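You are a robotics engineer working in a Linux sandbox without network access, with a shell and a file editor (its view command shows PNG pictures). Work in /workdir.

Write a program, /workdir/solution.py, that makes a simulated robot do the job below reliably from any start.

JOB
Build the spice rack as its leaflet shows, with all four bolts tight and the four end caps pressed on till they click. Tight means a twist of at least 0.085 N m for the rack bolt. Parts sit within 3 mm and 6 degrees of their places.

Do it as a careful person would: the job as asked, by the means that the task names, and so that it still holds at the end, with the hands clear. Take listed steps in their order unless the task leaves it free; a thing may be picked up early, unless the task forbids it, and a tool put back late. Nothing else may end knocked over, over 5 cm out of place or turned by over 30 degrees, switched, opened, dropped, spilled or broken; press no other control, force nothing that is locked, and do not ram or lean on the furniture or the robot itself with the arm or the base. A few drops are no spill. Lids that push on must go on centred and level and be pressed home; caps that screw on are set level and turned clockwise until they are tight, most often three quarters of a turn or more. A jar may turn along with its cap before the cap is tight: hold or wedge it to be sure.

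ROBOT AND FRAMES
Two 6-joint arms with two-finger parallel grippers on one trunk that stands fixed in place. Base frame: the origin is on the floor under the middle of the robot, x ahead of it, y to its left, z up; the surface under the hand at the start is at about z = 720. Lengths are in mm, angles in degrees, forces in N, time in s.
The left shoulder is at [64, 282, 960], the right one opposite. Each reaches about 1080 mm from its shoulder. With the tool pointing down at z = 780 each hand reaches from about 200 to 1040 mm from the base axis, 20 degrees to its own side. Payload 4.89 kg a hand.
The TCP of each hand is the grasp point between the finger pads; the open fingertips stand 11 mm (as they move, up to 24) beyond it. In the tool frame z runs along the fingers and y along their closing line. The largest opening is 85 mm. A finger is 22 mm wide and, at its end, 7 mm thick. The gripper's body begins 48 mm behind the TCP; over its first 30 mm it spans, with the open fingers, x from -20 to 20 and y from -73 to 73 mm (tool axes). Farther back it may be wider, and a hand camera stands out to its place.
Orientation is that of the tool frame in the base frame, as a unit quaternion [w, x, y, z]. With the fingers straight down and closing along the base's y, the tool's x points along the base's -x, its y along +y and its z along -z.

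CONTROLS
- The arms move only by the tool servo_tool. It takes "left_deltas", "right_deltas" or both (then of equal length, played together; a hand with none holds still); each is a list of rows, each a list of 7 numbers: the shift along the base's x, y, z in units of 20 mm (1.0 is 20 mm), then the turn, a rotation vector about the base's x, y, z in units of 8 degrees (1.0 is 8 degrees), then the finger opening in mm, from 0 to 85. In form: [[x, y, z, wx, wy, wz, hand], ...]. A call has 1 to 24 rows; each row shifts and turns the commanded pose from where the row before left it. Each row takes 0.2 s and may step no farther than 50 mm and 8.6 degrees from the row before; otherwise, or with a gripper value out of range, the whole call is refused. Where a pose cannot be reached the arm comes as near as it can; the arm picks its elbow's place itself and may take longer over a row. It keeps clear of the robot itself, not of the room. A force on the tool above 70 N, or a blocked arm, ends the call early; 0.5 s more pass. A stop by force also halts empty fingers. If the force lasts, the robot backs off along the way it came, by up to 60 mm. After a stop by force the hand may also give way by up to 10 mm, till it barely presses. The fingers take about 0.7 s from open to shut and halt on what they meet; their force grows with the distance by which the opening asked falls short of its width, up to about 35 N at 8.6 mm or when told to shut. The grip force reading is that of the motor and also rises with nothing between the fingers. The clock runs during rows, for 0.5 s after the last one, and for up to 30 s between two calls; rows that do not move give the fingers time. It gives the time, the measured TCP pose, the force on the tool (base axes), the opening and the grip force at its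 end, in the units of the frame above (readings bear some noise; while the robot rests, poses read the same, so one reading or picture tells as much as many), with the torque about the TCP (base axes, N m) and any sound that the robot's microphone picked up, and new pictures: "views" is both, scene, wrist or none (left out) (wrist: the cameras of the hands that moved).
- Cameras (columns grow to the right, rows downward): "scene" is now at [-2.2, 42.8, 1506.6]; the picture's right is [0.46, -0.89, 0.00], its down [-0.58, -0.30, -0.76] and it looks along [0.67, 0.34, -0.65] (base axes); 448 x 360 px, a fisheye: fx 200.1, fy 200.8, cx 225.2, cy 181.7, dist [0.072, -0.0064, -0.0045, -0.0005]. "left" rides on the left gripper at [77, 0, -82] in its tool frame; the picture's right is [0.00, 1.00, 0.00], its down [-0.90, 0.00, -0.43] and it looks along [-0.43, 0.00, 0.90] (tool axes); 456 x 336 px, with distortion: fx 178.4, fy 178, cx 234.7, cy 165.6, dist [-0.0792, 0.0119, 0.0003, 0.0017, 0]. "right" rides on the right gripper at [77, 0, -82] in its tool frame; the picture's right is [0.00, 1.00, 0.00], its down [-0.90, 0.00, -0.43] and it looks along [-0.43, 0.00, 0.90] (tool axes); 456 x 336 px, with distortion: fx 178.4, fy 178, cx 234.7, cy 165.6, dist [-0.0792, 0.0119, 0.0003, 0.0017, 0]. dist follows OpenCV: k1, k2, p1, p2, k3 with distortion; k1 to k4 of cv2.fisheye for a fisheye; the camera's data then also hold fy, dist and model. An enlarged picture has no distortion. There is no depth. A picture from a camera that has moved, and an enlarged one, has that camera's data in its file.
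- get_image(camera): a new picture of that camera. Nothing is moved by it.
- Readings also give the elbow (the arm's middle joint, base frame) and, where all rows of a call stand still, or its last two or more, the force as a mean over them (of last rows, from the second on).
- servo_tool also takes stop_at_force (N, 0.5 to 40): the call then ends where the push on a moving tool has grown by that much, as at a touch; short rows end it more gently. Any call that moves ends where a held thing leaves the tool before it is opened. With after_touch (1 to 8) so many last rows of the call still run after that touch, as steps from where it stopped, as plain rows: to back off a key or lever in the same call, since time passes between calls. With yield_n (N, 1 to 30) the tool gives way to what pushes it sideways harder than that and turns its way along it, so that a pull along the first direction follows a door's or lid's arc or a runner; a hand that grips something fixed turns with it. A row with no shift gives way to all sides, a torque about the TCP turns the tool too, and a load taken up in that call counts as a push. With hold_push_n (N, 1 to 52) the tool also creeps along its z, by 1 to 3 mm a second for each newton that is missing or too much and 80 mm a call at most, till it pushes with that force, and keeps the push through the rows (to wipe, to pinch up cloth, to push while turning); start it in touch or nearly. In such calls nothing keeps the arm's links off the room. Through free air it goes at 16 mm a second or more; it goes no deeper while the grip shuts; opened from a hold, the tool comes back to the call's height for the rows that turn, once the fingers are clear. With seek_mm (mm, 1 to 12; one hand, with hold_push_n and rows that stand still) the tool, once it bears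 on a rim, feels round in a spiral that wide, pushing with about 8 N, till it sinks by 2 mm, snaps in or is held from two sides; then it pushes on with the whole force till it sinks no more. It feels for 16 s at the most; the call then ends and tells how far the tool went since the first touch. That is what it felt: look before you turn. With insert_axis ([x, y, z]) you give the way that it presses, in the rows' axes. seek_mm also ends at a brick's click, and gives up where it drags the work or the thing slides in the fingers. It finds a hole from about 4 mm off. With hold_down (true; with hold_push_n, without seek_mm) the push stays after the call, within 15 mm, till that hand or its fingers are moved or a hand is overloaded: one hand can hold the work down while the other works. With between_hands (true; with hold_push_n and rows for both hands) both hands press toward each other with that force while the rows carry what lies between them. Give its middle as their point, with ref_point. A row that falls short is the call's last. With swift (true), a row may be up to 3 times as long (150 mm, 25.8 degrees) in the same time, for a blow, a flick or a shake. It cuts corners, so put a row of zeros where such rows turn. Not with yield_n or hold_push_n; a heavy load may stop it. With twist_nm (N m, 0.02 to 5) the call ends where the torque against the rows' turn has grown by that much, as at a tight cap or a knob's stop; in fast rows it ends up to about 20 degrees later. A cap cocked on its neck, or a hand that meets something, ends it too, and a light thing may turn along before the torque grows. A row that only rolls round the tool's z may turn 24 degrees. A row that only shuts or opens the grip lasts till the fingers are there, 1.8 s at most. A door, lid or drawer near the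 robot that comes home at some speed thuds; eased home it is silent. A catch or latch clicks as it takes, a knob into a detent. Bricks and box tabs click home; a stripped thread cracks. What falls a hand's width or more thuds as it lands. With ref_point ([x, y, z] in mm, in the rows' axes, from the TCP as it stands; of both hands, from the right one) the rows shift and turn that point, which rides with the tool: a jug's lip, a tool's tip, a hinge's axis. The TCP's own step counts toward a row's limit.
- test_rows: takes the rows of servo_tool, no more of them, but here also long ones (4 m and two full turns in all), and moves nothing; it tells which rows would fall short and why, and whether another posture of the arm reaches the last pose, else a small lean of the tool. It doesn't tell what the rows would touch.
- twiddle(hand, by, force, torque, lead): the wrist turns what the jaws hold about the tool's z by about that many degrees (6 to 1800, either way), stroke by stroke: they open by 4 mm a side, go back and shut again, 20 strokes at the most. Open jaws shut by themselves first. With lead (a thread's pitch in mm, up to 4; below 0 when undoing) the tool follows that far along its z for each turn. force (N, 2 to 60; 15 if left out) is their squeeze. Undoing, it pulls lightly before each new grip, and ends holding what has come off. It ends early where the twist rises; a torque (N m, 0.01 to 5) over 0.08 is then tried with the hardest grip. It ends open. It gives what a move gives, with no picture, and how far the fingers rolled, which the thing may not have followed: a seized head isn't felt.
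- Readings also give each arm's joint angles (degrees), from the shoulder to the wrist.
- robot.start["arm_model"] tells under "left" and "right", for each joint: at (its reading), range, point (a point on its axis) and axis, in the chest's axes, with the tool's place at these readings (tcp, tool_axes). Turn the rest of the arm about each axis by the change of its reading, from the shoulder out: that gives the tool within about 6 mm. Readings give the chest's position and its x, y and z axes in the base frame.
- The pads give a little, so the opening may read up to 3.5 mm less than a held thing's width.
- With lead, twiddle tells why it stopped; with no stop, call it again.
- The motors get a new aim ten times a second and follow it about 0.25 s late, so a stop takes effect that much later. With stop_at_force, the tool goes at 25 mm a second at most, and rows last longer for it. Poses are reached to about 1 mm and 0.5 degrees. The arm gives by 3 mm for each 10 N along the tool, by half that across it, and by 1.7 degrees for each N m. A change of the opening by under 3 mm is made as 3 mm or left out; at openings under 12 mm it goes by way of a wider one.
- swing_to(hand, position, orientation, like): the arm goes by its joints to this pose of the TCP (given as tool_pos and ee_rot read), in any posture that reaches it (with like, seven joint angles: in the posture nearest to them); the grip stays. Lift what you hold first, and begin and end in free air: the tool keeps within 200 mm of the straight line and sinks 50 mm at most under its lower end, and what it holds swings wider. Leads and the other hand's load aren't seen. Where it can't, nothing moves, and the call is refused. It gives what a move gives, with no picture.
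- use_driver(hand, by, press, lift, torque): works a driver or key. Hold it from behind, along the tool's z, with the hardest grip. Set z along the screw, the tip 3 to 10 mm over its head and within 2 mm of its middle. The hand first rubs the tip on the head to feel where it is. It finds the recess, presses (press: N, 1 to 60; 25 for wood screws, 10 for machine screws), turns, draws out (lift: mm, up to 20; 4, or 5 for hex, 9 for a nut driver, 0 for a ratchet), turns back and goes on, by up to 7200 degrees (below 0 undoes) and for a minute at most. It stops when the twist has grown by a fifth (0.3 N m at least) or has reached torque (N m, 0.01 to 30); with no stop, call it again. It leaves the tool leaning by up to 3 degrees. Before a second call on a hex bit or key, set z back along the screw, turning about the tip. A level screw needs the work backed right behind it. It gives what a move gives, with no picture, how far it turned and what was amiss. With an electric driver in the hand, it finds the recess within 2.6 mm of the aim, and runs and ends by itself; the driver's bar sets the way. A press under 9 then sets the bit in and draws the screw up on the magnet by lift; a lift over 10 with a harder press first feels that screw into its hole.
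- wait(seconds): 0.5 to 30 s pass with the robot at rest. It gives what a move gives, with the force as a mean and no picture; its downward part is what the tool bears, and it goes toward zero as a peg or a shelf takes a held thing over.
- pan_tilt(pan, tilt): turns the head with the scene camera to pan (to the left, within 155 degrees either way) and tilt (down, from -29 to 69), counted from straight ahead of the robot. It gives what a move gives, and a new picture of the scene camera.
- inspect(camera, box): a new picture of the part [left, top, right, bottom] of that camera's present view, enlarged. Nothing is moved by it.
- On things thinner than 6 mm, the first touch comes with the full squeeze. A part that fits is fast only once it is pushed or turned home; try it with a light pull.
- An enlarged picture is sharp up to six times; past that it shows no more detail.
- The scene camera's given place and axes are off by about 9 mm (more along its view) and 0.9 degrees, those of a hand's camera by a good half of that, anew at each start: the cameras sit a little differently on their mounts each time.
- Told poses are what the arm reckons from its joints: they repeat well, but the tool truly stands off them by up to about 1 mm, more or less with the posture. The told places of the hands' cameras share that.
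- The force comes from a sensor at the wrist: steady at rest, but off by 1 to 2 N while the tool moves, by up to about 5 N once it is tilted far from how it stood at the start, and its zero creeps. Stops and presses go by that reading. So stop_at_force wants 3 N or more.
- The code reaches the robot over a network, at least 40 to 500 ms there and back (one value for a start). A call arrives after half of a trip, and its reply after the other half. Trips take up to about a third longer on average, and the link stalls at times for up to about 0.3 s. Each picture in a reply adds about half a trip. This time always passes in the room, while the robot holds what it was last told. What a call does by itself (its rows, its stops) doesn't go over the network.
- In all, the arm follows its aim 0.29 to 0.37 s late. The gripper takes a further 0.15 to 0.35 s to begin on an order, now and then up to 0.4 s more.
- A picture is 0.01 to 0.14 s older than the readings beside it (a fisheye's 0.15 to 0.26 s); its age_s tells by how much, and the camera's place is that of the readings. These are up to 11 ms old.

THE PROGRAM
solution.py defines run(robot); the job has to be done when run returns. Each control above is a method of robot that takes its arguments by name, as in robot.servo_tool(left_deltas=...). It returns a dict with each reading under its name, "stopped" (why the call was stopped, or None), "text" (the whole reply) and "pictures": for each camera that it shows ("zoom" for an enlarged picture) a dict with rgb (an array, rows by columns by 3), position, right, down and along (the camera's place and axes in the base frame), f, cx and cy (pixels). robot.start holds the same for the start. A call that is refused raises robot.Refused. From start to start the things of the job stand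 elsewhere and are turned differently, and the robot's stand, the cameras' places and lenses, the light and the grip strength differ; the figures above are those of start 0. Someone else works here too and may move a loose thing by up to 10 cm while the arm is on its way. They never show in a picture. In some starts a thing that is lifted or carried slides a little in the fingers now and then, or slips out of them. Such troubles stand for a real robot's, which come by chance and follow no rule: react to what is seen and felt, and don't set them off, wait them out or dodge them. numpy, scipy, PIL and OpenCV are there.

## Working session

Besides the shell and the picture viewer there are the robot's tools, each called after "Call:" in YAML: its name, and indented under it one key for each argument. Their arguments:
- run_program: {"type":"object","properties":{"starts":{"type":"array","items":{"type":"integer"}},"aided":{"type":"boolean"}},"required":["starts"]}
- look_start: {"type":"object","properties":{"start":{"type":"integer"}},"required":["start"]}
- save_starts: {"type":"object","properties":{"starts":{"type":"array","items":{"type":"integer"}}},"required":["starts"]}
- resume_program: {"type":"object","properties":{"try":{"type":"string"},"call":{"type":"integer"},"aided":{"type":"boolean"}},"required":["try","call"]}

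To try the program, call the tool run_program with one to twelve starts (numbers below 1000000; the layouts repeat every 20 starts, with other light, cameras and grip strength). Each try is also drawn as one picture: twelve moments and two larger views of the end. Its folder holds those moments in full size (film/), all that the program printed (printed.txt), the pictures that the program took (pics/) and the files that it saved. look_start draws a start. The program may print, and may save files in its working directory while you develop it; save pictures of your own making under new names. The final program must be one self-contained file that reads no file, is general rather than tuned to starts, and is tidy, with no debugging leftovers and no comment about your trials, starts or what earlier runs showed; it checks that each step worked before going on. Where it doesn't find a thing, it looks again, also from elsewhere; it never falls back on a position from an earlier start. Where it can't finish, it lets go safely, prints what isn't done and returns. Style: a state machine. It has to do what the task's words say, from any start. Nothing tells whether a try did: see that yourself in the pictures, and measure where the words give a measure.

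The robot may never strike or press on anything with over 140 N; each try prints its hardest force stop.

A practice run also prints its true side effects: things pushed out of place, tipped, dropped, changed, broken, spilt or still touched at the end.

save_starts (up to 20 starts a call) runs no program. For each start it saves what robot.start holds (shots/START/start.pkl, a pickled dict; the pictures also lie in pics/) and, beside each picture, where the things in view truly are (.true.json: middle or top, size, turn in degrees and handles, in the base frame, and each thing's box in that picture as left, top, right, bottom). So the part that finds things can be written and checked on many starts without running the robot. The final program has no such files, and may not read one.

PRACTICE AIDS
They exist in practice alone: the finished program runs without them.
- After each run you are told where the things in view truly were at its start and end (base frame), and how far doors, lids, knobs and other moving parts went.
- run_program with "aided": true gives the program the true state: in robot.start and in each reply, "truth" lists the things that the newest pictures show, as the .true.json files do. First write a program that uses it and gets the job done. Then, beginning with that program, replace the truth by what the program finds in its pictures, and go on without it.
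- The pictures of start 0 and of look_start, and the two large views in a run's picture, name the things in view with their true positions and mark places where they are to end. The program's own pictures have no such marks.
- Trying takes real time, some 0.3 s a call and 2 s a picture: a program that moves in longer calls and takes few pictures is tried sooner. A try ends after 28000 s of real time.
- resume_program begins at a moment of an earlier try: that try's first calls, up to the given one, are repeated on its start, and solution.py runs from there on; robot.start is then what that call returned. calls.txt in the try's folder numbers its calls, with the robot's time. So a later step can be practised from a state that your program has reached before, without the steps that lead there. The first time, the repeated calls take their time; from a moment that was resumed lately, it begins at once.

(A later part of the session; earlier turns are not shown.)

Call:
run_program:
  starts: [21,35]
  aided: true

```text
start 21: the program ran to its end; ended at 2302 s after 1217 calls; force stops 0; side effects: none; picture: runs/029_start21/film.png
truly, at the start (base frame, mm): bamboo slat middle [495.0, 275.0, 748.0], turned -90.0 degrees; bamboo slat middle [531.0, 275.0, 748.0], turned -90.0 degrees; bamboo slat middle [567.0, 275.0, 748.0], turned -90.0 degrees; bamboo slat middle [603.0, 275.0, 748.0], turned -90.0 degrees; bamboo slat middle [639.0, 275.0, 748.0], turned -90.0 degrees; side frame middle [732.0, 330.0, 815.0], turned -90.0 degrees; guard rod middle [640.0, -220.0, 754.0], turned 0.0 degrees; side frame middle [732.0, 240.0, 815.0], turned -90.0 degrees; guard rod middle [640.0, -260.0, 754.0], turned 0.0 degrees; upper shelf middle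 [520.0, -20.0, 755.0], turned -90.0 degrees; rack bolt middle [500.0, -385.0, 749.0], turned -90.0 degrees; end cap middle [505.0, -322.0, 748.0], turned -90.0 degrees; rack bolt middle [535.0, -385.0, 749.0], turned -90.0 degrees; end cap middle [553.0, -322.0, 748.0], turned -90.0 degrees; rack bolt middle [570.0, -385.0, 749.0], turned -90.0 degrees; end cap middle [601.0, -322.0, 748.0], turned -90.0 degrees
truly, at the end (base frame, mm): bamboo slat middle [544.0, 175.0, 759.0], turned -87.0 degrees; bamboo slat middle [660.0, -19.0, 755.0], turned -90.0 degrees; bamboo slat middle [626.0, -20.0, 755.0], turned -90.0 degrees; bamboo slat middle [607.0, 275.0, 748.0], turned -89.0 degrees; bamboo slat middle [639.0, 275.0, 748.0], turned -90.0 degrees; side frame middle [732.0, 330.0, 815.0], turned -90.0 degrees; guard rod middle [640.0, -220.0, 754.0], turned 0.0 degrees; side frame middle [732.0, 240.0, 815.0], turned -90.0 degrees; guard rod middle [640.0, -260.0, 754.0], turned 0.0 degrees; upper shelf middle [520.0, -20.0, 755.0], turned -90.0 degrees; end cap middle [505.0, -322.0, 748.0], turned -90.0 degrees; end cap middle [553.0, -322.0, 748.0], turned -90.0 degrees; end cap middle [601.0, -322.0, 748.0], turned -90.0 degrees; end cap middle [649.0, -322.0, 748.0], turned -90.0 degrees
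 get hold of the slat
trouble: the fingers did not get hold of the slat
trouble: the fingers did not get hold of the slat
trouble: the fingers did not get hold of the slat
trouble: the fingers did not get hold of the slat
trouble: the fingers did not get hold of the slat
trouble: the fingers did not get hold of the slat
trouble: the fingers did not get hold of the slat
trouble: the fingers did not get hold of the slat
trouble: the fingers did not get hold of the slat
trouble: the fingers did not get hold of the slat
trouble: the fingers did not get hold of the slat
trouble: the fingers did not get hold of the slat
trouble: the fingers did not get hold of the slat
trouble: the fingers did not get hold of the slat
trouble: the rack is not seen
trouble: the rack is not seen
trouble: the rack is not seen
trouble: the rack is not seen
trouble: the rack is not seen
trouble: the rack is not seen
trouble: the rack is not seen
trouble: the rack is not seen
trouble: the rack is not seen
trouble: the rack is not seen
trouble: the rack is not seen
trouble: the rack is not seen
trouble: the rack is not seen
trouble: the rack is not seen
trouble: the rack is not seen
trouble: the rack is not seen
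trouble: the rack is not seen
trouble: the rack is not seen
trouble: the rack is not seen
trouble: the rack is not seen
trouble: the rack is not seen
trouble: the rack is not seen
trouble: the rack is not seen
trouble: the rack is not seen
trouble: the rack is not seen
trouble: the rack is not seen
trouble: the rack is not seen
trouble: the rack is not seen
trouble: the rack is not seen
trouble: the rack is not seen
trouble: the right arm did not get to [732. 240. 161.]
trouble: the right arm did not get to [732. 240. 160.]
trouble: the right arm did not get to [732. 330. 160.]
trouble: the right arm did not get to [732. 330. 160.]
trouble: the right arm did not get to [733. 240. 160.]
trouble: the right arm did not get to [732. 240. 161.]
trouble: the right arm did not get to [732. 240. 161.]
trouble: the right arm did not get to [732. 330. 160.]
trouble: the right arm did not get to [732. 240. 161.]
trouble: the right arm did not get to [733. 240. 160.]
trouble: the right arm did not get to [732. 240. 160.]
trouble: the right arm did not get to [733. 240. 159.]
trouble: the right arm did not get to [732. 240. 161.]
trouble: the right arm did not get to [733. 240. 160.]
trouble: the right arm did not get to [732. 240. 161.]
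not done: fit the upper shelf at [0. 0.] of the rack

start 35: the program ran to its end; ended at 1122 s after 612 calls; force stops 0; side effects: none; picture: runs/029_start35/film.png
truly, at the start (base frame, mm): bamboo slat middle [595.0, 375.0, 748.0], turned -90.0 degrees; bamboo slat middle [631.0, 375.0, 748.0], turned -90.0 degrees; bamboo slat middle [667.0, 375.0, 748.0], turned -90.0 degrees; bamboo slat middle [703.0, 375.0, 748.0], turned -90.0 degrees; bamboo slat middle [739.0, 375.0, 748.0], turned -90.0 degrees; side frame middle [832.0, 430.0, 815.0], turned -90.0 degrees; guard rod middle [740.0, -120.0, 754.0], turned 0.0 degrees; side frame middle [832.0, 340.0, 815.0], turned -90.0 degrees; guard rod middle [740.0, -160.0, 754.0], turned 0.0 degrees; upper shelf middle [620.0, 80.0, 755.0], turned -90.0 degrees; rack bolt middle [600.0, -285.0, 749.0], turned -90.0 degrees; end cap middle [605.0, -222.0, 748.0], turned -90.0 degrees; end cap middle [653.0, -222.0, 748.0], turned -90.0 degrees; end cap middle [701.0, -222.0, 748.0], turned -90.0 degrees; end cap middle [749.0, -222.0, 748.0], turned -90.0 degrees; red hex key middle [830.0, -255.0, 787.0], turned 0.0 degrees
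truly, at the end (base frame, mm): bamboo slat middle [794.0, 80.0, 755.0], turned -90.0 degrees; bamboo slat middle [760.0, 80.0, 755.0], turned -90.0 degrees; bamboo slat middle [726.0, 80.0, 755.0], turned -90.0 degrees; bamboo slat middle [704.0, 375.0, 748.0], turned -93.0 degrees; bamboo slat middle [739.0, 375.0, 748.0], turned -90.0 degrees; side frame middle [760.0, -55.0, 823.0], turned -90.0 degrees; guard rod middle [740.0, -120.0, 754.0], turned 0.0 degrees; side frame middle [816.0, 66.0, 828.0], turned -90.0 degrees; guard rod middle [740.0, -160.0, 754.0], turned 0.0 degrees; upper shelf middle [620.0, 80.0, 755.0], turned -90.0 degrees; rack bolt middle [600.0, -285.0, 749.0], turned -90.0 degrees; end cap middle [605.0, -222.0, 748.0], turned -90.0 degrees; rack bolt middle [635.0, -285.0, 749.0], turned -90.0 degrees; end cap middle [653.0, -222.0, 748.0], turned -90.0 degrees; rack bolt middle [670.0, -285.0, 749.0], turned -90.0 degrees; end cap middle [701.0, -222.0, 748.0], turned -90.0 degrees
trouble: dropped on purpose
trouble: the slat does not go into its place
trouble: dropped on purpose
trouble: dropped on purpose
trouble: dropped on purpose
trouble: a side frame is not found
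trouble: the rack is not seen
trouble: the rack is not seen
trouble: the rack is not seen
trouble: the rack is not seen
trouble: the rack is not seen
trouble: the rack is not seen
trouble: the rack is not seen
trouble: the rack is not seen
trouble: the rack is not seen
trouble: the rack is not seen
trouble: the rack is not seen
trouble: the rack is not seen
trouble: the rack is not seen
trouble: the rack is not seen
trouble: the rack is not seen
not done: fit the upper shelf at [0. 0.] of the rack
```

```bash
cd /workdir; head -c 7000 runs/029_start21/log.txt | cut -c1-210
```

```text
   9 #4 board [649.41 -32.81   0.  ] h0.00 0.68
   9 #4 JOB fit slat [34.  0. 27.] attempt 1
  43 #23   mount left [ 0.99  0.08 -3.32  0.27  0.08  0.32] level 735.30 [659.9  -20.11   0.  ] h0.00
  43 #23 JOB fit slat [34.  0. 27.] attempt 1
  46 #25       pattern p10 r25 0.84[660. -20.]
  54 #29   rack True [659.68 -20.28   0.  ] h-0.06 n6 miss 0.25 tilt 0
  58 #31   measure slat p13 [0.19 0.26 0.  ] h-0.03 share 1.00 T-d [ 0.3 -0.1  0. ] yaw -90.0 tilt 0
  58 #31   plan left o27 c0 y90 t0 s473 y90 t0 s151 cpu 4
  75 #38     ['heard: thud']
  75 #38 DROP slat row 7 of 18 [583.02 138.07 234.86]
  77 #39 TROUBLE in carry dropped on purpose
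  77 #39     at [627.4  71.4 234.6] h-89.84 from [494.74 275.08  20.  ] to [693.68 -20.32  27.  ]
  80 #41 JOB fit slat [34.  0. 27.] attempt 2
  80 #41   find_missing
  84 #43   measure slat p14 [0.29 0.82 0.  ] h0.04 share 0.90 T-d [ 0.8 -0.2  0. ] yaw -90.0 tilt 0
  87 #45   measure slat p15 [ 0.36 -0.19  0.  ] h0.06 share 0.83 T-d [-0.2 -0.2  0. ] yaw -90.0 tilt 0
  90 #47       pattern p16 r16 0.09[485. 291.]
  90 #47       pattern p16 r16 0.09[490. 291.]
  90 #47   examine p16 False {} [494.74 275.08  20.  ] cpu 5
  94 #49       pattern p17 r70 0.70[531. 275.] 0.53[565. 275.] 0.42[542. 215.]
  94 #49       pattern p17 r70 0.62[537. 275.] 0.48[572. 275.] 0.38[443. 244.]
  99 #51       pattern p18 r16 0.35[541. 221.]
  99 #51       pattern p18 r16 0.31[549. 232.]
 110 #57   examine p21 False {0: '0.31/0.20', 1: '0.46/0.28'} [541.74 215.08  20.  ] cpu 14
 117 #59       pattern p22 r16 0.38[553. 189.]
 117 #59       pattern p22 r16 0.41[561. 189.]
 128 #65   examine p25 False {0: '0.65/0.43', 1: '0.62/0.40'} [556.74 205.08  20.  ] cpu 20
 135 #67       pattern p26 r70 0.41[594.   7.] 0.30[696. 130.] 0.26[639. 147.]
 135 #67       pattern p26 r70 0.52[599.   7.] 0.33[697. 138.] 0.23[601.  77.]
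 141 #69       pattern p27 r16 0.46[594.  -8.]
 141 #69       pattern p27 r16 0.57[599.  -8.]
 152 #75   examine p30 False {0: '0.36/0.30', 1: '0.57/0.36'} [599.36   7.42  15.  ] cpu 29
 158 #77       pattern p31 r70 0.63[639. 239.] 0.62[603. 245.] 0.40[569. 245.]
 158 #77       pattern p31 r70 0.44[645. 239.] 0.41[609. 245.] 0.39[577. 245.]
 164 #79       pattern p32 r70 0.50[553. 165.] 0.44[561. 240.] 0.41[530. 245.]
 164 #79       pattern p32 r70 0.44[563. 164.] 0.41[444. 159.] 0.41[444. 238.]
 170 #81       pattern p33 r16 0.48[552. 158.]
 170 #81       pattern p33 r16 0.50[561. 159.]
 181 #87   examine p36 False {0: '0.43/0.28', 1: '0.61/0.41'} [552.89 164.89  20.  ] cpu 41
 188 #89       pattern p37 r16 0.44[567. 256.]
 188 #89       pattern p37 r16 0.44[577. 256.]
 188 #89   examine p37 False {} [560.89 239.89  20.  ] cpu 42
 192 #91       pattern p38 r16 0.47[426. 173.]
 192 #91       pattern p38 r16 0.49[435. 174.]
 203 #97   examine p41 False {0: '0.20/0.13', 1: '0.32/0.23'} [443.89 158.88  15.  ] cpu 48
 210 #99       pattern p42 r16 0.35[531. 244.]
 210 #99       pattern p42 r16 0.32[545. 244.]
 222 #105   examine p45 False {1: '0.50/0.31'} [541.89 227.89  20.  ] cpu 50
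 226 #107       pattern p46 r16 0.46[427. 250.]
 226 #107       pattern p46 r16 0.48[436. 251.]
 237 #113   examine p49 False {0: '0.18/0.12', 1: '0.31/0.25'} [443.89 237.88  15.  ] cpu 56
 245 #115       pattern p50 r16 0.48[426. 134.]
 245 #115       pattern p50 r16 0.49[435. 148.]
 256 #121   examine p53 False {0: '0.20/0.19', 1: '0.32/0.25'} [434.89 131.89  20.  ] cpu 61
 263 #123       pattern p54 r70 0.40[434.   2.] 0.38[435. 115.] 0.22[555. 115.]
 263 #123       pattern p54 r70 0.40[444.   9.] 0.40[444. 109.] 0.20[564. 115.]
 268 #125       pattern p55 r16 0.48[426.  25.]
 268 #125       pattern p55 r16 0.50[435.  25.]
 280 #131   examine p58 False {0: '0.19/0.14', 1: '0.31/0.22'} [443.75   8.88  15.  ] cpu 70
 287 #133       pattern p59 r70 0.49[727. -16.] 0.33[727.  54.] 0.19[740.  91.]
 287 #133       pattern p59 r70 0.61[736.  -4.] 0.41[735.  66.] 0.23[837. -26.]
 293 #135       pattern p60 r16 0.42[725. -19.]
 293 #135       pattern p60 r16 0.51[734. -13.]
 304 #141   examine p63 False {1: '0.46/0.30', 0: '0.36/0.29'} [735.75  -4.4   15.  ] cpu 79
 311 #143       pattern p64 r16 0.41[725. -20.]
 311 #143       pattern p64 r16 0.50[734. -11.]
 322 #149   examine p67 False {1: '0.49/0.29', 0: '0.36/0.27'} [726.75 -16.39  20.  ] cpu 85
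 328 #151       pattern p68 r16 0.30[725.  50.]
 328 #151       pattern p68 r16 0.37[734.  50.]
 336 #155   examine p70 False {1: '0.29/0.20'} [734.75  65.73  15.  ] cpu 87
 340 #157       pattern p71 r70 0.86[639. 275.] 0.86[603. 275.] 0.62[567. 276.]
 340 #157       pattern p71 r70 0.79[646. 275.] 0.76[610. 275.] 0.64[575. 276.]
 346 #159       pattern p72 r70 0.39[434. 366.] 0.33[434. 437.] 0.31[531. 365.]
 346 #159       pattern p72 r70 0.39[443. 402.] 0.27[443. 473.] 0.24[570. 393.]
 346 #159 TROUBLE in find_missing a slat is not found
 353 #161 JOB fit slat [34.  0. 27.] attempt 3
 361 #165   rack True [659.51 -20.29   0.  ] h0.04 n6 miss 0.23 tilt 0
 366 #167   measure slat p75 [-0.06 -0.14  0.  ] h-0.00 share 0.90 T-d [ 0.7 -0.1  0. ] yaw -90.0 tilt 0
 366 #167   plan left o27 c0 y90 t0 s438 y90 t0 s151 cpu 95
 376 #171 TROUBLE in pick the fingers did not get hold of the slat
 379 #173 JOB fit slat [34.  0. 27.] attempt 4
 379 #173   find_missing
 384 #175   measure slat p76 [-0.21 -4.4   0.  ] h-0.91 share 0.83 T-d [-0.6  0.   0. ] yaw -91.0 tilt 0
 386 #177   measure slat p77 [0.57 0.23 0.  ] h-0.00 share 1.00 T-d [ 0.2 -0.4  0. ] yaw -90.0 tilt 0
 389 #179       pattern p78 r16 0.74[530. 278.]
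 389 #179       pattern p78 r16 0.59[535. 275.]
 400 #185   examine p81 True {1: '1.39/0.75', 0: '1.87/0.93'} [529.64 274.76  19.74] h89.71 rest 0 tilt 0.3 T-d [0.4 0.2 0.3] yaw -90.0 tilt 0 cpu 101
 400 #185 JOB fit slat [34.  0. 27.] attempt 5
 413 #189   rack True [659.64 -20.14   0.  ] h-0.06 n6 miss 0.23 tilt 0
 418 #191   measure slat p84 [ 0.06 -0.1  -0.  ] h-0.05 share 0.92 T-d [0.3 0.1 0.3] yaw -90.0 tilt 0
 418 #191   plan left o27 c0 y90 t4 s443 y90 t4 s161 cpu 101
 430 #196 TROUBLE in pick the fingers did not get hold of the slat
 433 #198 JOB fit slat [34.  0. 27.] attempt 6
 433 #198   find_missing
 438 #200   measure slat p85 [-0.38 -3.75  0.  ] h-0.99 share 0.96 T-d [-0.3  0.5  0. ] yaw -92.0 tilt 0
 440 #202   measure slat p86 [-0.21 -0.16  0.  ] h-0.02 share 1.00 T-d [ 0.1 -0.1  0. ] yaw -90.0 tilt 0
 443 #204       pattern p87 r16 0.76[530. 278.]
 443 #204       pattern p87 r16 0.60[536. 275.]
 454 #210   examine p90 True {1: '1.40/0.74', 0: '1.87/0.93'} [529.62 275.03  19.84] h89.59 rest 0 tilt 0.2 T-d [ 0.4 -0.1  0.2] yaw -90.0 tilt 0 cpu 107
 454 #210 JOB fit slat [34.  0. 27.] attempt 7
 467 #214   rack True [659.64 -20.29   0.  ] h-0.04 n6 miss 0.26 tilt 0
 472 #216   measure slat p93 [-0.14 -0.42  0.  ] h0.09 share 0.92 T-d [-0.   0.1  0.2] yaw -90.0 tilt 0
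 472 #216   plan left o27 c0 y90 t8 s447 y90 t8 s171 cpu 108
 484 #221 TROUBLE in pick the fingers did not get hold of the slat
 487 #223 JOB fit s
```

```bash
cd /workdir && grep -v "pattern" runs/029_start35/log.txt | cut -c1-200 | head -110
```

```text
   8 #4 board [755.73  81.1    0.  ] h0.00 0.63
   8 #4 JOB fit slat [34.  0. 27.] attempt 1
  43 #23   mount left [ 3.74 -1.12 -2.65 -0.4  -0.52  0.04] level 735.20 [760.15  79.82   0.  ] h0.00
  43 #23 JOB fit slat [34.  0. 27.] attempt 1
  54 #29   rack True [759.84  79.83   0.  ] h-0.03 n6 miss 0.17 tilt 0
  57 #31   measure slat p13 [-0.11 -0.21  0.  ] h0.03 share 1.00 T-d [-0.2  0.2  0. ] yaw -90.0 tilt 0
  57 #31   plan left o27 c0 y90 t0 s393 y90 t0 s114 cpu 4
  72 #36     ['heard: thud']
  72 #36 DROP slat row 12 of 18 [793.84  73.91 235.12]
  74 #37 TROUBLE in carry dropped on purpose
  74 #37     at [793.8  73.3 156.9] h-90.00 from [595.2 374.8  20. ] to [793.84  79.81  27.  ]
  77 #39 JOB fit slat [34.  0. 27.] attempt 2
  77 #39   find_missing
  91 #47   examine p17 True {0: '0.84/0.43', 1: '1.98/0.99'} [785.98 111.35  17.  ] h92.02 rest 1 tilt 90.0 T-d [0.  0.9 0. ] yaw -88.0 tilt 90 cpu 9
  91 #47 JOB fit slat [34.  0. 27.] attempt 3
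 103 #51   rack True [759.89  79.87   0.  ] h-0.02 n6 miss 0.18 tilt 0
 107 #53   measure slat p20 [ 0.   -0.09  0.  ] h-0.00 share 1.00 T-d [-0.1  0.1  0. ] yaw -90.0 tilt 0
 107 #53   plan left o27 c31 y90 t16 s356 y90 t16 s111 cpu 11
 124 #59   hold p21 [0. 0. 0.] share 0.91 raw [-0.38 -0.    0.  ] T-d [-0.1  0.1  0.1] yaw -90.0 tilt 0
 130 #64     settled [-0.26 -0.27] 0.22
 132 #65     feel True gap 12.8 o 18.2 F [0.4, -1.4, 1.2] T [0.18, 0.09, -0.01]
 133 #67   hold p22 [0. 0. 0.] share 0.93 raw [-0.31 -0.    0.  ] T-d [-0.6  0.5  0.5] yaw -90.0 tilt 0
 140 #72     settled [-0.36  0.03] 0.38
 143 #73     feel True gap 12.9 o 18.2 F [0.8, -1.3, 1.2] T [0.16, 0.14, -0.03]
 144 #75   hold p23 [0. 0. 0.] share 0.93 raw [-0.16  0.    0.  ] T-d [-0.1  0.1  0.2] yaw -90.0 tilt 1
 145 #76     settled [0.04 0.13] -0.18
 148 #77     feel True gap 12.8 o 18.2 F [-0.4, -2.0, 1.1] T [0.26, -0.01, 0.02]
 149 #79   hold p24 [0. 0. 0.] share 0.93 raw [-0.36 -0.    0.  ] T-d [-0.5  0.4  1.1] yaw -90.0 tilt 0
 153 #82     settled [-0.26  0.03] -0.28
 156 #83     feel True gap 12.8 o 18.2 F [-0.3, -1.5, 1.4] T [0.21, 0.02, 0.02]
 157 #85   hold p25 [0. 0. 0.] share 0.89 raw [-0.42 -0.   -0.  ] T-d [-0.3  0.1  0.8] yaw -90.0 tilt 1
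 160 #87     settled [-0.16 -0.27] 0.07
 162 #88     feel True gap 12.6 o 18.2 F [1.0, -1.0, 1.4] T [0.15, 0.17, -0.03]
 164 #90   hold p26 [0. 0. 0.] share 0.91 raw [ 0. -0.  0.] T-d [-0.2 -0.   0.9] yaw -90.0 tilt 1
 165 #91     settled [0.32 0.03] -0.17
 167 #92     feel True gap 12.7 o 18.2 F [0.3, -1.3, 0.9] T [0.19, 0.09, 0.0]
 169 #94   hold p27 [0. 0. 0.] share 0.91 raw [-0.14  0.    0.  ] T-d [0.3 0.2 0.4] yaw -89.0 tilt 1
 170 #95     settled [-0.25  0.03] 0.13
 173 #96     feel True gap 12.7 o 18.2 F [-0.2, -1.4, 0.8] T [0.2, 0.0, 0.02]
 174 #98   hold p28 [0. 0. 0.] share 0.95 raw [-0.05 -0.    0.  ] T-d [-0.5  0.3  0.1] yaw -90.0 tilt 1
 179 #102     settled [0.24 0.23] -0.02
 182 #103     feel True gap 12.6 o 18.2 F [0.1, -1.7, 0.5] T [0.22, 0.04, 0.0]
 183 #105   hold p29 [0. 0. 0.] share 0.93 raw [-0.32 -0.   -0.  ] T-d [-0.1 -0.2  0.7] yaw -90.0 tilt 1
 190 #110     settled [-0.26 -0.47] 0.15
 192 #111     feel True gap 12.7 o 18.2 F [0.2, -1.4, 0.9] T [0.15, 0.05, 0.0]
 194 #112 TROUBLE in insert the slat does not go into its place
 202 #116     settled [-0.04  0.  ] 0.20
 206 #117     feel True gap -0.7 o 18.2 F [0.1, -1.4, 1.3] T [0.2, 0.01, 0.01]
 209 #119 JOB fit slat [34.  0. 27.] attempt 4
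 220 #123   rack True [759.98  80.03   0.  ] h0.04 n6 miss 0.16 tilt 0
 224 #125   measure slat p32 [-0.05  0.19  0.  ] h0.49 share 1.00 T-d [-0.9  0.2  0. ] yaw -90.0 tilt 0
 224 #125   no plan
 224 #125 JOB fit slat [34.  0. 27.] attempt 5
 224 #125   drag
 235 #127     feel True gap -2.3 o 0.0 F [-0.3, 0.1, 1.7] T [-0.02, -0.02, 0.01]
 241 #130 JOB fit slat [34.  0. 27.] attempt 6
 241 #130   find_missing
 256 #138   examine p36 True {0: '1.44/0.70', 1: '1.19/0.65'} [778.11 110.55  22.  ] h90.29 rest 0 tilt 0.2 T-d [-2.1  0.4  3. ] yaw -90.0 tilt 20 cpu 20
 256 #138 JOB fit slat [34.  0. 27.] attempt 7
 266 #142   rack True [759.96  79.89   0.  ] h0.01 n6 miss 0.19 tilt 0
 270 #144   measure slat p39 [-0.01 -0.38  0.  ] h-0.05 share 0.62 T-d [-2.5  0.4  3. ] yaw -90.0 tilt 20
 270 #144   plan left o27 c0 y90 t0 s141 y90 t0 s114 cpu 20
 286 #152   hold p40 [0. 0. 0.] share 1.00 raw [-0.75 -0.    0.  ] T-d [-0.1 -0.1  2.4] yaw -90.0 tilt 6
 292 #157     settled [0.24 0.38] 0.07
 296 #158     feel True gap -2.1 o 18.2 F [-0.1, -0.1, 1.7] T [-0.06, 0.01, 0.01]
 304 #162   measure slat p41 [ 0.28 -0.91  0.  ] h0.05 share 1.00 T-d [-0.9 -0.2  0. ] yaw -90.0 tilt 0
 314 #165   touch -0.20
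 315 #166 JOB fit slat [ 0.  0. 27.] attempt 1
 324 #170   rack True [759.99  79.85   0.  ] h0.01 n4 miss 0.12 tilt 0
 328 #172   measure slat p44 [0.11 0.33 0.  ] h-0.00 share 1.00 T-d [-0.6  0.1  0. ] yaw -90.0 tilt 0
 328 #172   plan left o27 c0 y90 t0 s357 y90 t0 s145 cpu 21
 344 #179 DROP slat row 1 of 18 [630.96 368.2  165.68]
 346 #180 TROUBLE in carry dropped on purpose
 346 #180     at [630.4 368.6 234.2] h-89.84 from [630.55 374.95  20.  ] to [759.99  79.85  27.  ]
 349 #182 JOB fit slat [ 0.  0. 27.] attempt 2
 349 #182   find_missing
 352 #184   measure slat p45 [ 0.11 -0.09  0.  ] h-0.00 share 1.00 T-d [-0.1  0.   0. ] yaw -90.0 tilt 0
 355 #186   measure slat p46 [-0.11 -0.14  0.  ] h-0.00 share 1.00 T-d [-0.1  0.3  0. ] yaw -90.0 tilt 0
 367 #194   examine p50 True {1: '1.62/0.75', 0: '2.41/0.99'} [632.78 374.37  19.91] h89.51 rest 0 tilt 0.0 T-d [0.2 0.6 0.1] yaw -91.0 tilt 0 cpu 27
 367 #194 JOB fit slat [ 0.  0. 27.] attempt 3
 380 #198   rack True [760.1   79.92   0.  ] h-0.13 n4 miss 0.10 tilt 0
 384 #200   measure slat p53 [-0.11 -0.14  0.  ] h-0.08 share 1.00 T-d [0.1 0.7 0.1] yaw -91.0 tilt 0
 384 #200   plan left o27 c0 y89 t0 s354 y90 t0 s145 cpu 27
 400 #206   hold p54 [0. 0. 0.] share 0.97 raw [-0.42 -0.   -0.  ] T-d [ 0.3  0.1 -0.3] yaw -90.0 tilt 0
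 401 #207     settled [0.11 0.04] -0.03
 404 #208     feel True gap -0.2 o 18.2 F [0.5, -0.1, 0.6] T [0.08, 0.05, 0.01]
 413 #212   measure slat p55 [ 0.61 -0.16  0.  ] h-0.03 share 1.00 T-d [-0.3 -0.5  0. ] yaw -90.0 tilt 0
 413 #212 JOB fit slat [-34.   0.  27.] attempt 1
 420 #216   rack True [760.02  79.85   0.  ] h-0.04 n2 miss 0.03 tilt 0
 423 #218   measure slat p58 [-0.14 -0.08  0.  ] h-0.00 share 1.00 T-d [-0.2  0.2  0. ] yaw -90.0 tilt 0
 423 #218   plan left o27 c0 y90 t0 s320 y90 t0 s175 cpu 27
 437 #224 DROP slat row 1 of 17 [667.49 368.77 166.01]
 439 #225 TROUBLE in carry dropped on purpose
 439 #225     at [666.7 368.9 235.2] h-89.84 from [667.17 374.85  20.  ] to [726.02  79.87  27.  ]
 442 #227 JOB fit slat [-34.   0.  27.] attempt 2
 442 #227   find_missing
 446 #229   measure slat p59 [ 0.1  -0.39  0.  ] h-0.53 share 1.00 T-d [-0.5  0.2  0. ] yaw -91.0 tilt 0
 447 #231   measure slat p60 [ 0.   -0.23  0.  ] h-0.00 share 1.00 T-d [-0.2  0.2  0. ] yaw -90.0 tilt 0
 460 #239   examine p64 True {1: '1.60/0.74', 0: '2.18/0.91'} [671.64 376.04  19.76] h82.58 rest 0 tilt 0.2 T-d [-0.6 -0.   0.2] yaw -97.0 tilt 0 cpu 33
 460 #239 JOB fit slat [-34.   0.  27.] attempt 3
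 472 #243   rack True [759.92  79.81   0.  ] h-0.04 n2 miss 0.02 tilt 0
 477 #245   measure slat p67 [0.11 0.09 0.  ] h0.02 share 0.99 T-d [-0.6 -0.1  0.2] yaw -97.0 tilt 0
 477 #245   plan left o27 c0 y83 t0 s316 y90 t0 s176 cpu 33
 493 #252   hold p68 [0. 0. 0.] share 1.00 raw [-0.53 -0.   -0.  ] T-d [0.5 0.3 0.4] yaw -90.0 tilt 0
 497 #255     settled [ 0.29 -0.14] -0.12
 501 #256     feel True gap -0.1 o 18.2 F [-0.4, -1.6, 0.7] T [0.27, -0.09, 0.01]
 508 #260   measure slat p69 [ 0.29 -0.71  0.  ] h0.14 share 1.00 T-d [-0.6 -0.1  0. ] yaw -90.0 tilt 0
 508 #260 JOB fit side frame [   0. -135.  130.] attempt 1
 515 #264   rack True [760.42  79.6    0.  ] h-0.01 n6 miss 0.42 tilt 0
 519 #266   measure side frame p72 [0.03 0.03 0.  ] h-0.00 share 1.00 T-d [-0.   0.2  0. ] yaw -90.0 tilt 0
```

View /workdir/runs/029_start35/film.png

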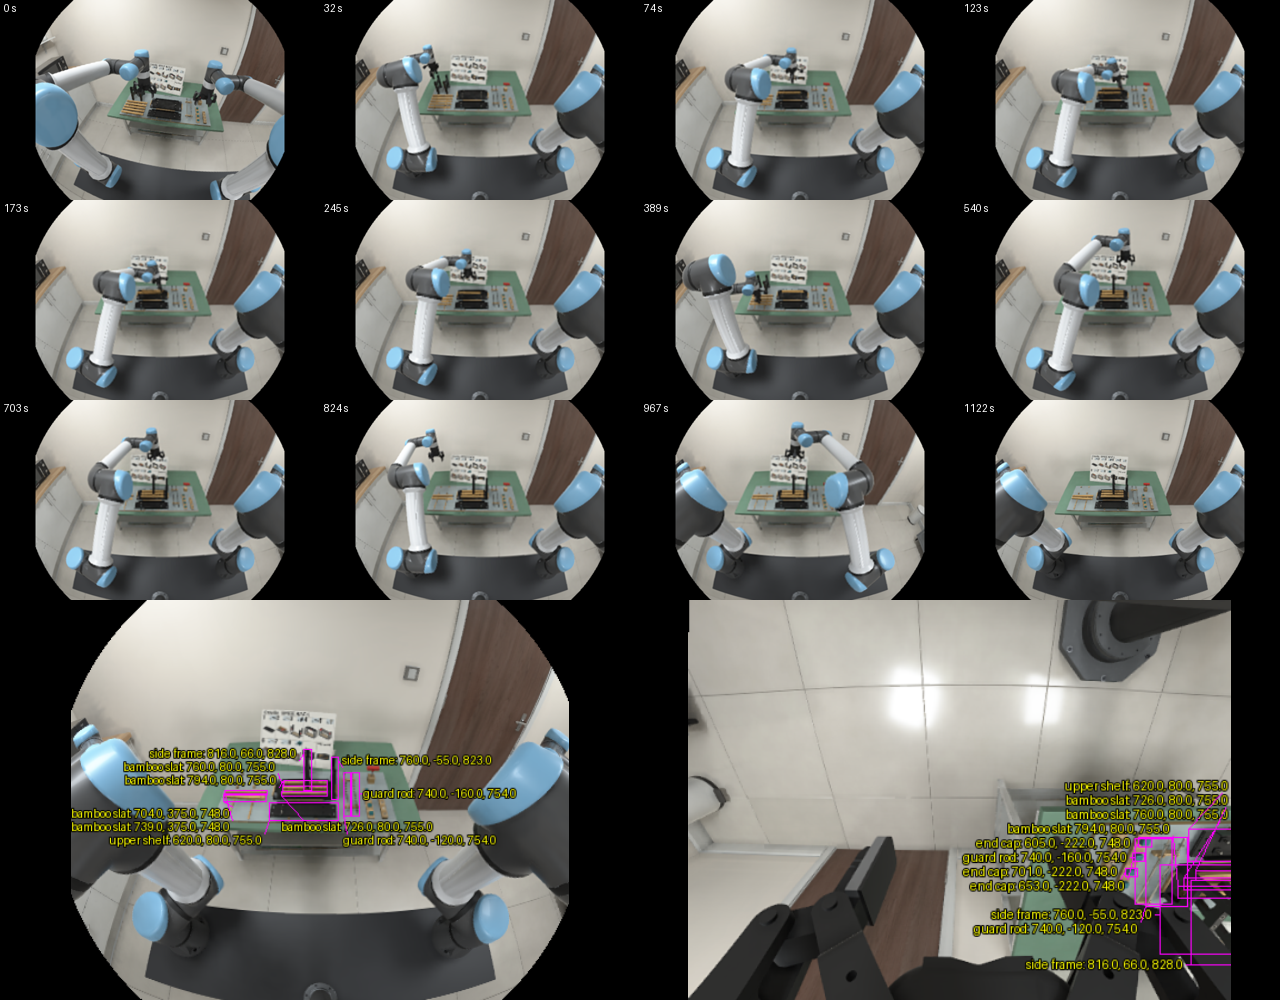

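```bash
cd /workdir && sed -n '/JOB fit side frame/,$p' runs/029_start35/log.txt | cut -c1-170 | head -62; cat tools/show.py; python3 tools/show.py runs/029_start21 3 0.9 p17 p22 p23 p32 p33 p78
```

```text
 508 #260 JOB fit side frame [   0. -135.  130.] attempt 1
 515 #264   rack True [760.42  79.6    0.  ] h-0.01 n6 miss 0.42 tilt 0
 519 #266   measure side frame p72 [0.03 0.03 0.  ] h-0.00 share 1.00 T-d [-0.   0.2  0. ] yaw -90.0 tilt 0
 519 #266   plan left o36 c0 y-0 t0 s136 y-0 t0 s65 cpu 33
 531 #271     ['heard: thud']
 531 #271 DROP side frame row 12 of 20 [770.94  18.3  333.32]
 533 #272 TROUBLE in carry dropped on purpose
 533 #272     at [757.3 -52.6 332.9] h179.66 from [832.   339.83 122.  ] to [760.38 -55.4  130.  ]
 536 #274 JOB fit side frame [   0. -135.  130.] attempt 2
 536 #274   find_missing
 538 #276       pattern p73 r16 0.16[747. -65.]
 538 #276   examine p73 False {} [760.38 -55.4  130.  ] cpu 33
 540 #278       pattern p74 r70 0.26[758. -10.] 0.26[733.  -9.] 0.25[758.   6.]
 540 #278       pattern p74 r70 0.29[705.  11.] 0.29[692. -47.] 0.28[767. -46.]
 545 #280       pattern p75 r70 0.25[706. -47.] 0.24[765. -47.] 0.23[694. -45.]
 545 #280       pattern p75 r70 0.23[ 710. -124.] 0.19[ 653. -146.] 0.18[ 747. -159.]
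 550 #282       pattern p76 r70 0.27[759.   4.] 0.26[734.  60.] 0.26[759.  20.]
 550 #282       pattern p76 r70 0.30[706.  10.] 0.30[817.  11.] 0.30[696. -48.]
 555 #284       pattern p77 r70 0.20[862. -58.] 0.20[895. -50.] 0.19[793. -45.]
 555 #284       pattern p77 r70 0.21[ 839. -159.] 0.20[ 862. -140.] 0.18[ 862. -182.]
 560 #286       pattern p78 r70 0.47[794.  68.] 0.41[809.  84.] 0.38[800.  53.]
 560 #286       pattern p78 r70 0.28[864.  87.] 0.24[863.  74.] 0.24[767.  17.]
 565 #288       pattern p79 r16 0.45[795.  64.]
 572 #294   examine p82 False {0: '0.85/0.37'} [793.81  67.78 128.  ] cpu 51
 575 #296       pattern p83 r16 0.45[809.  81.]
 582 #302   examine p86 False {0: '0.80/0.37'} [808.81  83.78 128.  ] cpu 52
 586 #304       pattern p87 r70 0.24[659. -60.] 0.23[669. -52.] 0.23[ 597. -176.]
 586 #304       pattern p87 r70 0.27[ 612. -123.] 0.21[ 611. -221.] 0.21[ 553. -150.]
 591 #306       pattern p88 r70 0.23[658. -21.] 0.23[608. -11.] 0.22[669.  -2.]
 591 #306       pattern p88 r70 0.32[581. -10.] 0.25[603. -68.] 0.25[654. -40.]
 596 #308       pattern p89 r70 0.26[ 799. -266.] 0.22[ 794. -278.] 0.22[ 683. -209.]
 596 #308       pattern p89 r70 0.29[ 660. -190.] 0.23[ 715. -314.] 0.22[ 716. -214.]
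 596 #308 TROUBLE in find_missing a side frame is not found
 602 #310 JOB fit side frame [   0. -135.  130.] attempt 3
 609 #314   rack True [760.21  79.48   0.  ] h-0.04 n6 miss 0.37 tilt 0
 613 #316   measure side frame p92 [-0.15  0.14  0.  ] h-0.00 share 1.00 T-d [0.1 0.1 0. ] yaw -90.0 tilt 0
 613 #316   plan left o36 c0 y-0 t0 s141 y-0 t0 s65 cpu 62
 627 #323   hold p93 [ 0.24  0.   -0.  ] share 0.55 raw [ 0.24  0.   -0.  ] T-d [ 0.3 -0.  -0.5] yaw -90.0 tilt 0
 632 #327     settled [-0.1  -0.18] -0.30
 637 #328     feel True gap 0.1 o 18.8 F [-0.6, 0.2, -0.4] T [-0.01, 0.0, 0.02]
 643 #332   measure side frame p94 [0.16 0.4  0.  ] h-0.00 share 1.00 T-d [-0.3  0.1  0. ] yaw -90.0 tilt 0
 643 #332 JOB fit side frame [  0. 135. 130.] attempt 1
 643 #332   find_lost
 644 #334       pattern p95 r16 0.72[760. -55.]
 644 #334   examine p95 False {} [760.38 -55.4  130.  ] cpu 62
 646 #336       pattern p96 r70 0.63[760. -55.] 0.42[796. -56.] 0.41[726. -46.]
 646 #336       pattern p96 r70 0.27[705.  12.] 0.26[816. -19.] 0.25[692. -47.]
 651 #338       pattern p97 r16 0.48[796. -57.]
 658 #344   examine p100 False {0: '1.27/0.54'} [796.38 -56.4  128.  ] cpu 67
 661 #346       pattern p101 r16 0.49[726. -49.]
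 663 #348   examine p102 False {0: '1.37/0.56'} [726.38 -46.4  128.  ] cpu 68
 666 #350       pattern p103 r70 0.63[761. -55.] 0.39[726. -59.] 0.39[797. -53.]
 666 #350       pattern p103 r70 0.22[ 709. -124.] 0.19[ 651. -146.] 0.18[ 826. -159.]
 671 #352       pattern p104 r70 0.50[761. -55.] 0.44[767. -42.] 0.44[727. -47.]
 671 #352       pattern p104 r70 0.28[818.  11.] 0.27[706.  10.] 0.25[693. 101.]
 676 #354       pattern p105 r16 0.48[762. -48.]
 676 #354   examine p105 False {} [766.81 -42.16 128.  ] cpu 74
 677 #356       pattern p106 r16 0.44[745. -38.]
 684 #362   examine p109 False {0: '1.02/0.42'} [749.81 -39.16 128.  ] cpu 75
 687 #364       pattern p110 r16 0.47[733. -40.]
 694 #370   examine p113 False {0: '1.09/0.49'} [737.81 -38.16 128.  ] cpu 78
 698 #372       pattern p114 r70 0.27[796. -55.] 0.21[792. -67.] 0.21[862. -58.]
#!/usr/bin/env python3
"""show.py run cols scale pics...  (with the fitted outline where there is one)"""
exec(open('/workdir/tools/off.py').read())
run=glob.glob('/workdir/runs/'+sys.argv[1]+'*')[0]; z=zooms(run); R=recs(run); ims=[]
for p in map(int,sys.argv[4:]):
    rs=[r for r in R if p in r['pics']]
    if rs:
        r=max(rs,key=lambda r:r['score'])
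        ims.append(overlay(views_of(r)[r['pics'].index(p)],solids_of(r),Pose(*r['fit']),'p%d %s r%s %.2f'%(p,r['state'],r['rest'],r['share']),float(sys.argv[3])))
    else: ims.append(overlay(View(load(z[p-1]),735.),[],None,'p%d'%p,float(sys.argv[3])))
sheet(ims,int(sys.argv[2]))Traceback (most recent call last):
  File "/workdir/tools/show.py", line 4, in <module>
    run=glob.glob('/workdir/runs/'+sys.argv[1]+'*')[0]; z=zooms(run); R=recs(run); ims=[]
        ~~~~~~~~~~~~~~~~~~~~~~~~~~~~~~~~~~~~~~~~~~~^^^
IndexError: list index out of range
```

View /tmp/m.png

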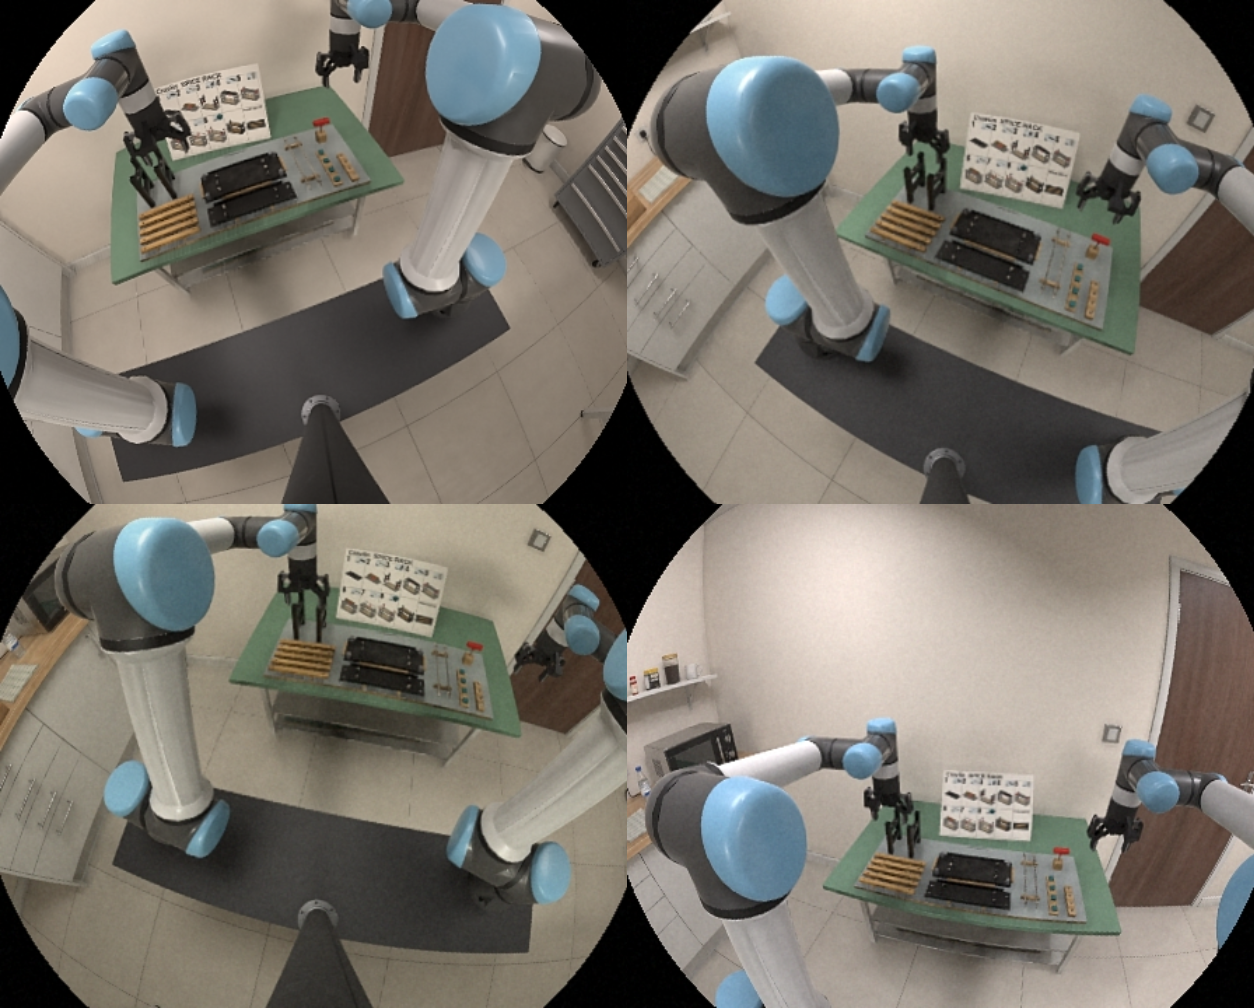

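```bash
cd /workdir && python3 tools/show.py 029_start21 3 0.8 17 22 23 32 33 78 && cp /tmp/m.png /tmp/m1.png && python3 tools/show.py 029_start35 3 0.8 76 78 79 80 81 82; python3 - <<'EOF'
import cv2,numpy as np
a,b=cv2.imread('/tmp/m1.png'),cv2.imread('/tmp/m.png'); w=max(a.shape[1],b.shape[1])
cv2.imwrite('/tmp/m.png',np.vstack([np.pad(i,((0,0),(0,w-i.shape[1]),(0,0))) for i in (a,b)]))
EOF
```

```text
(no output)
```

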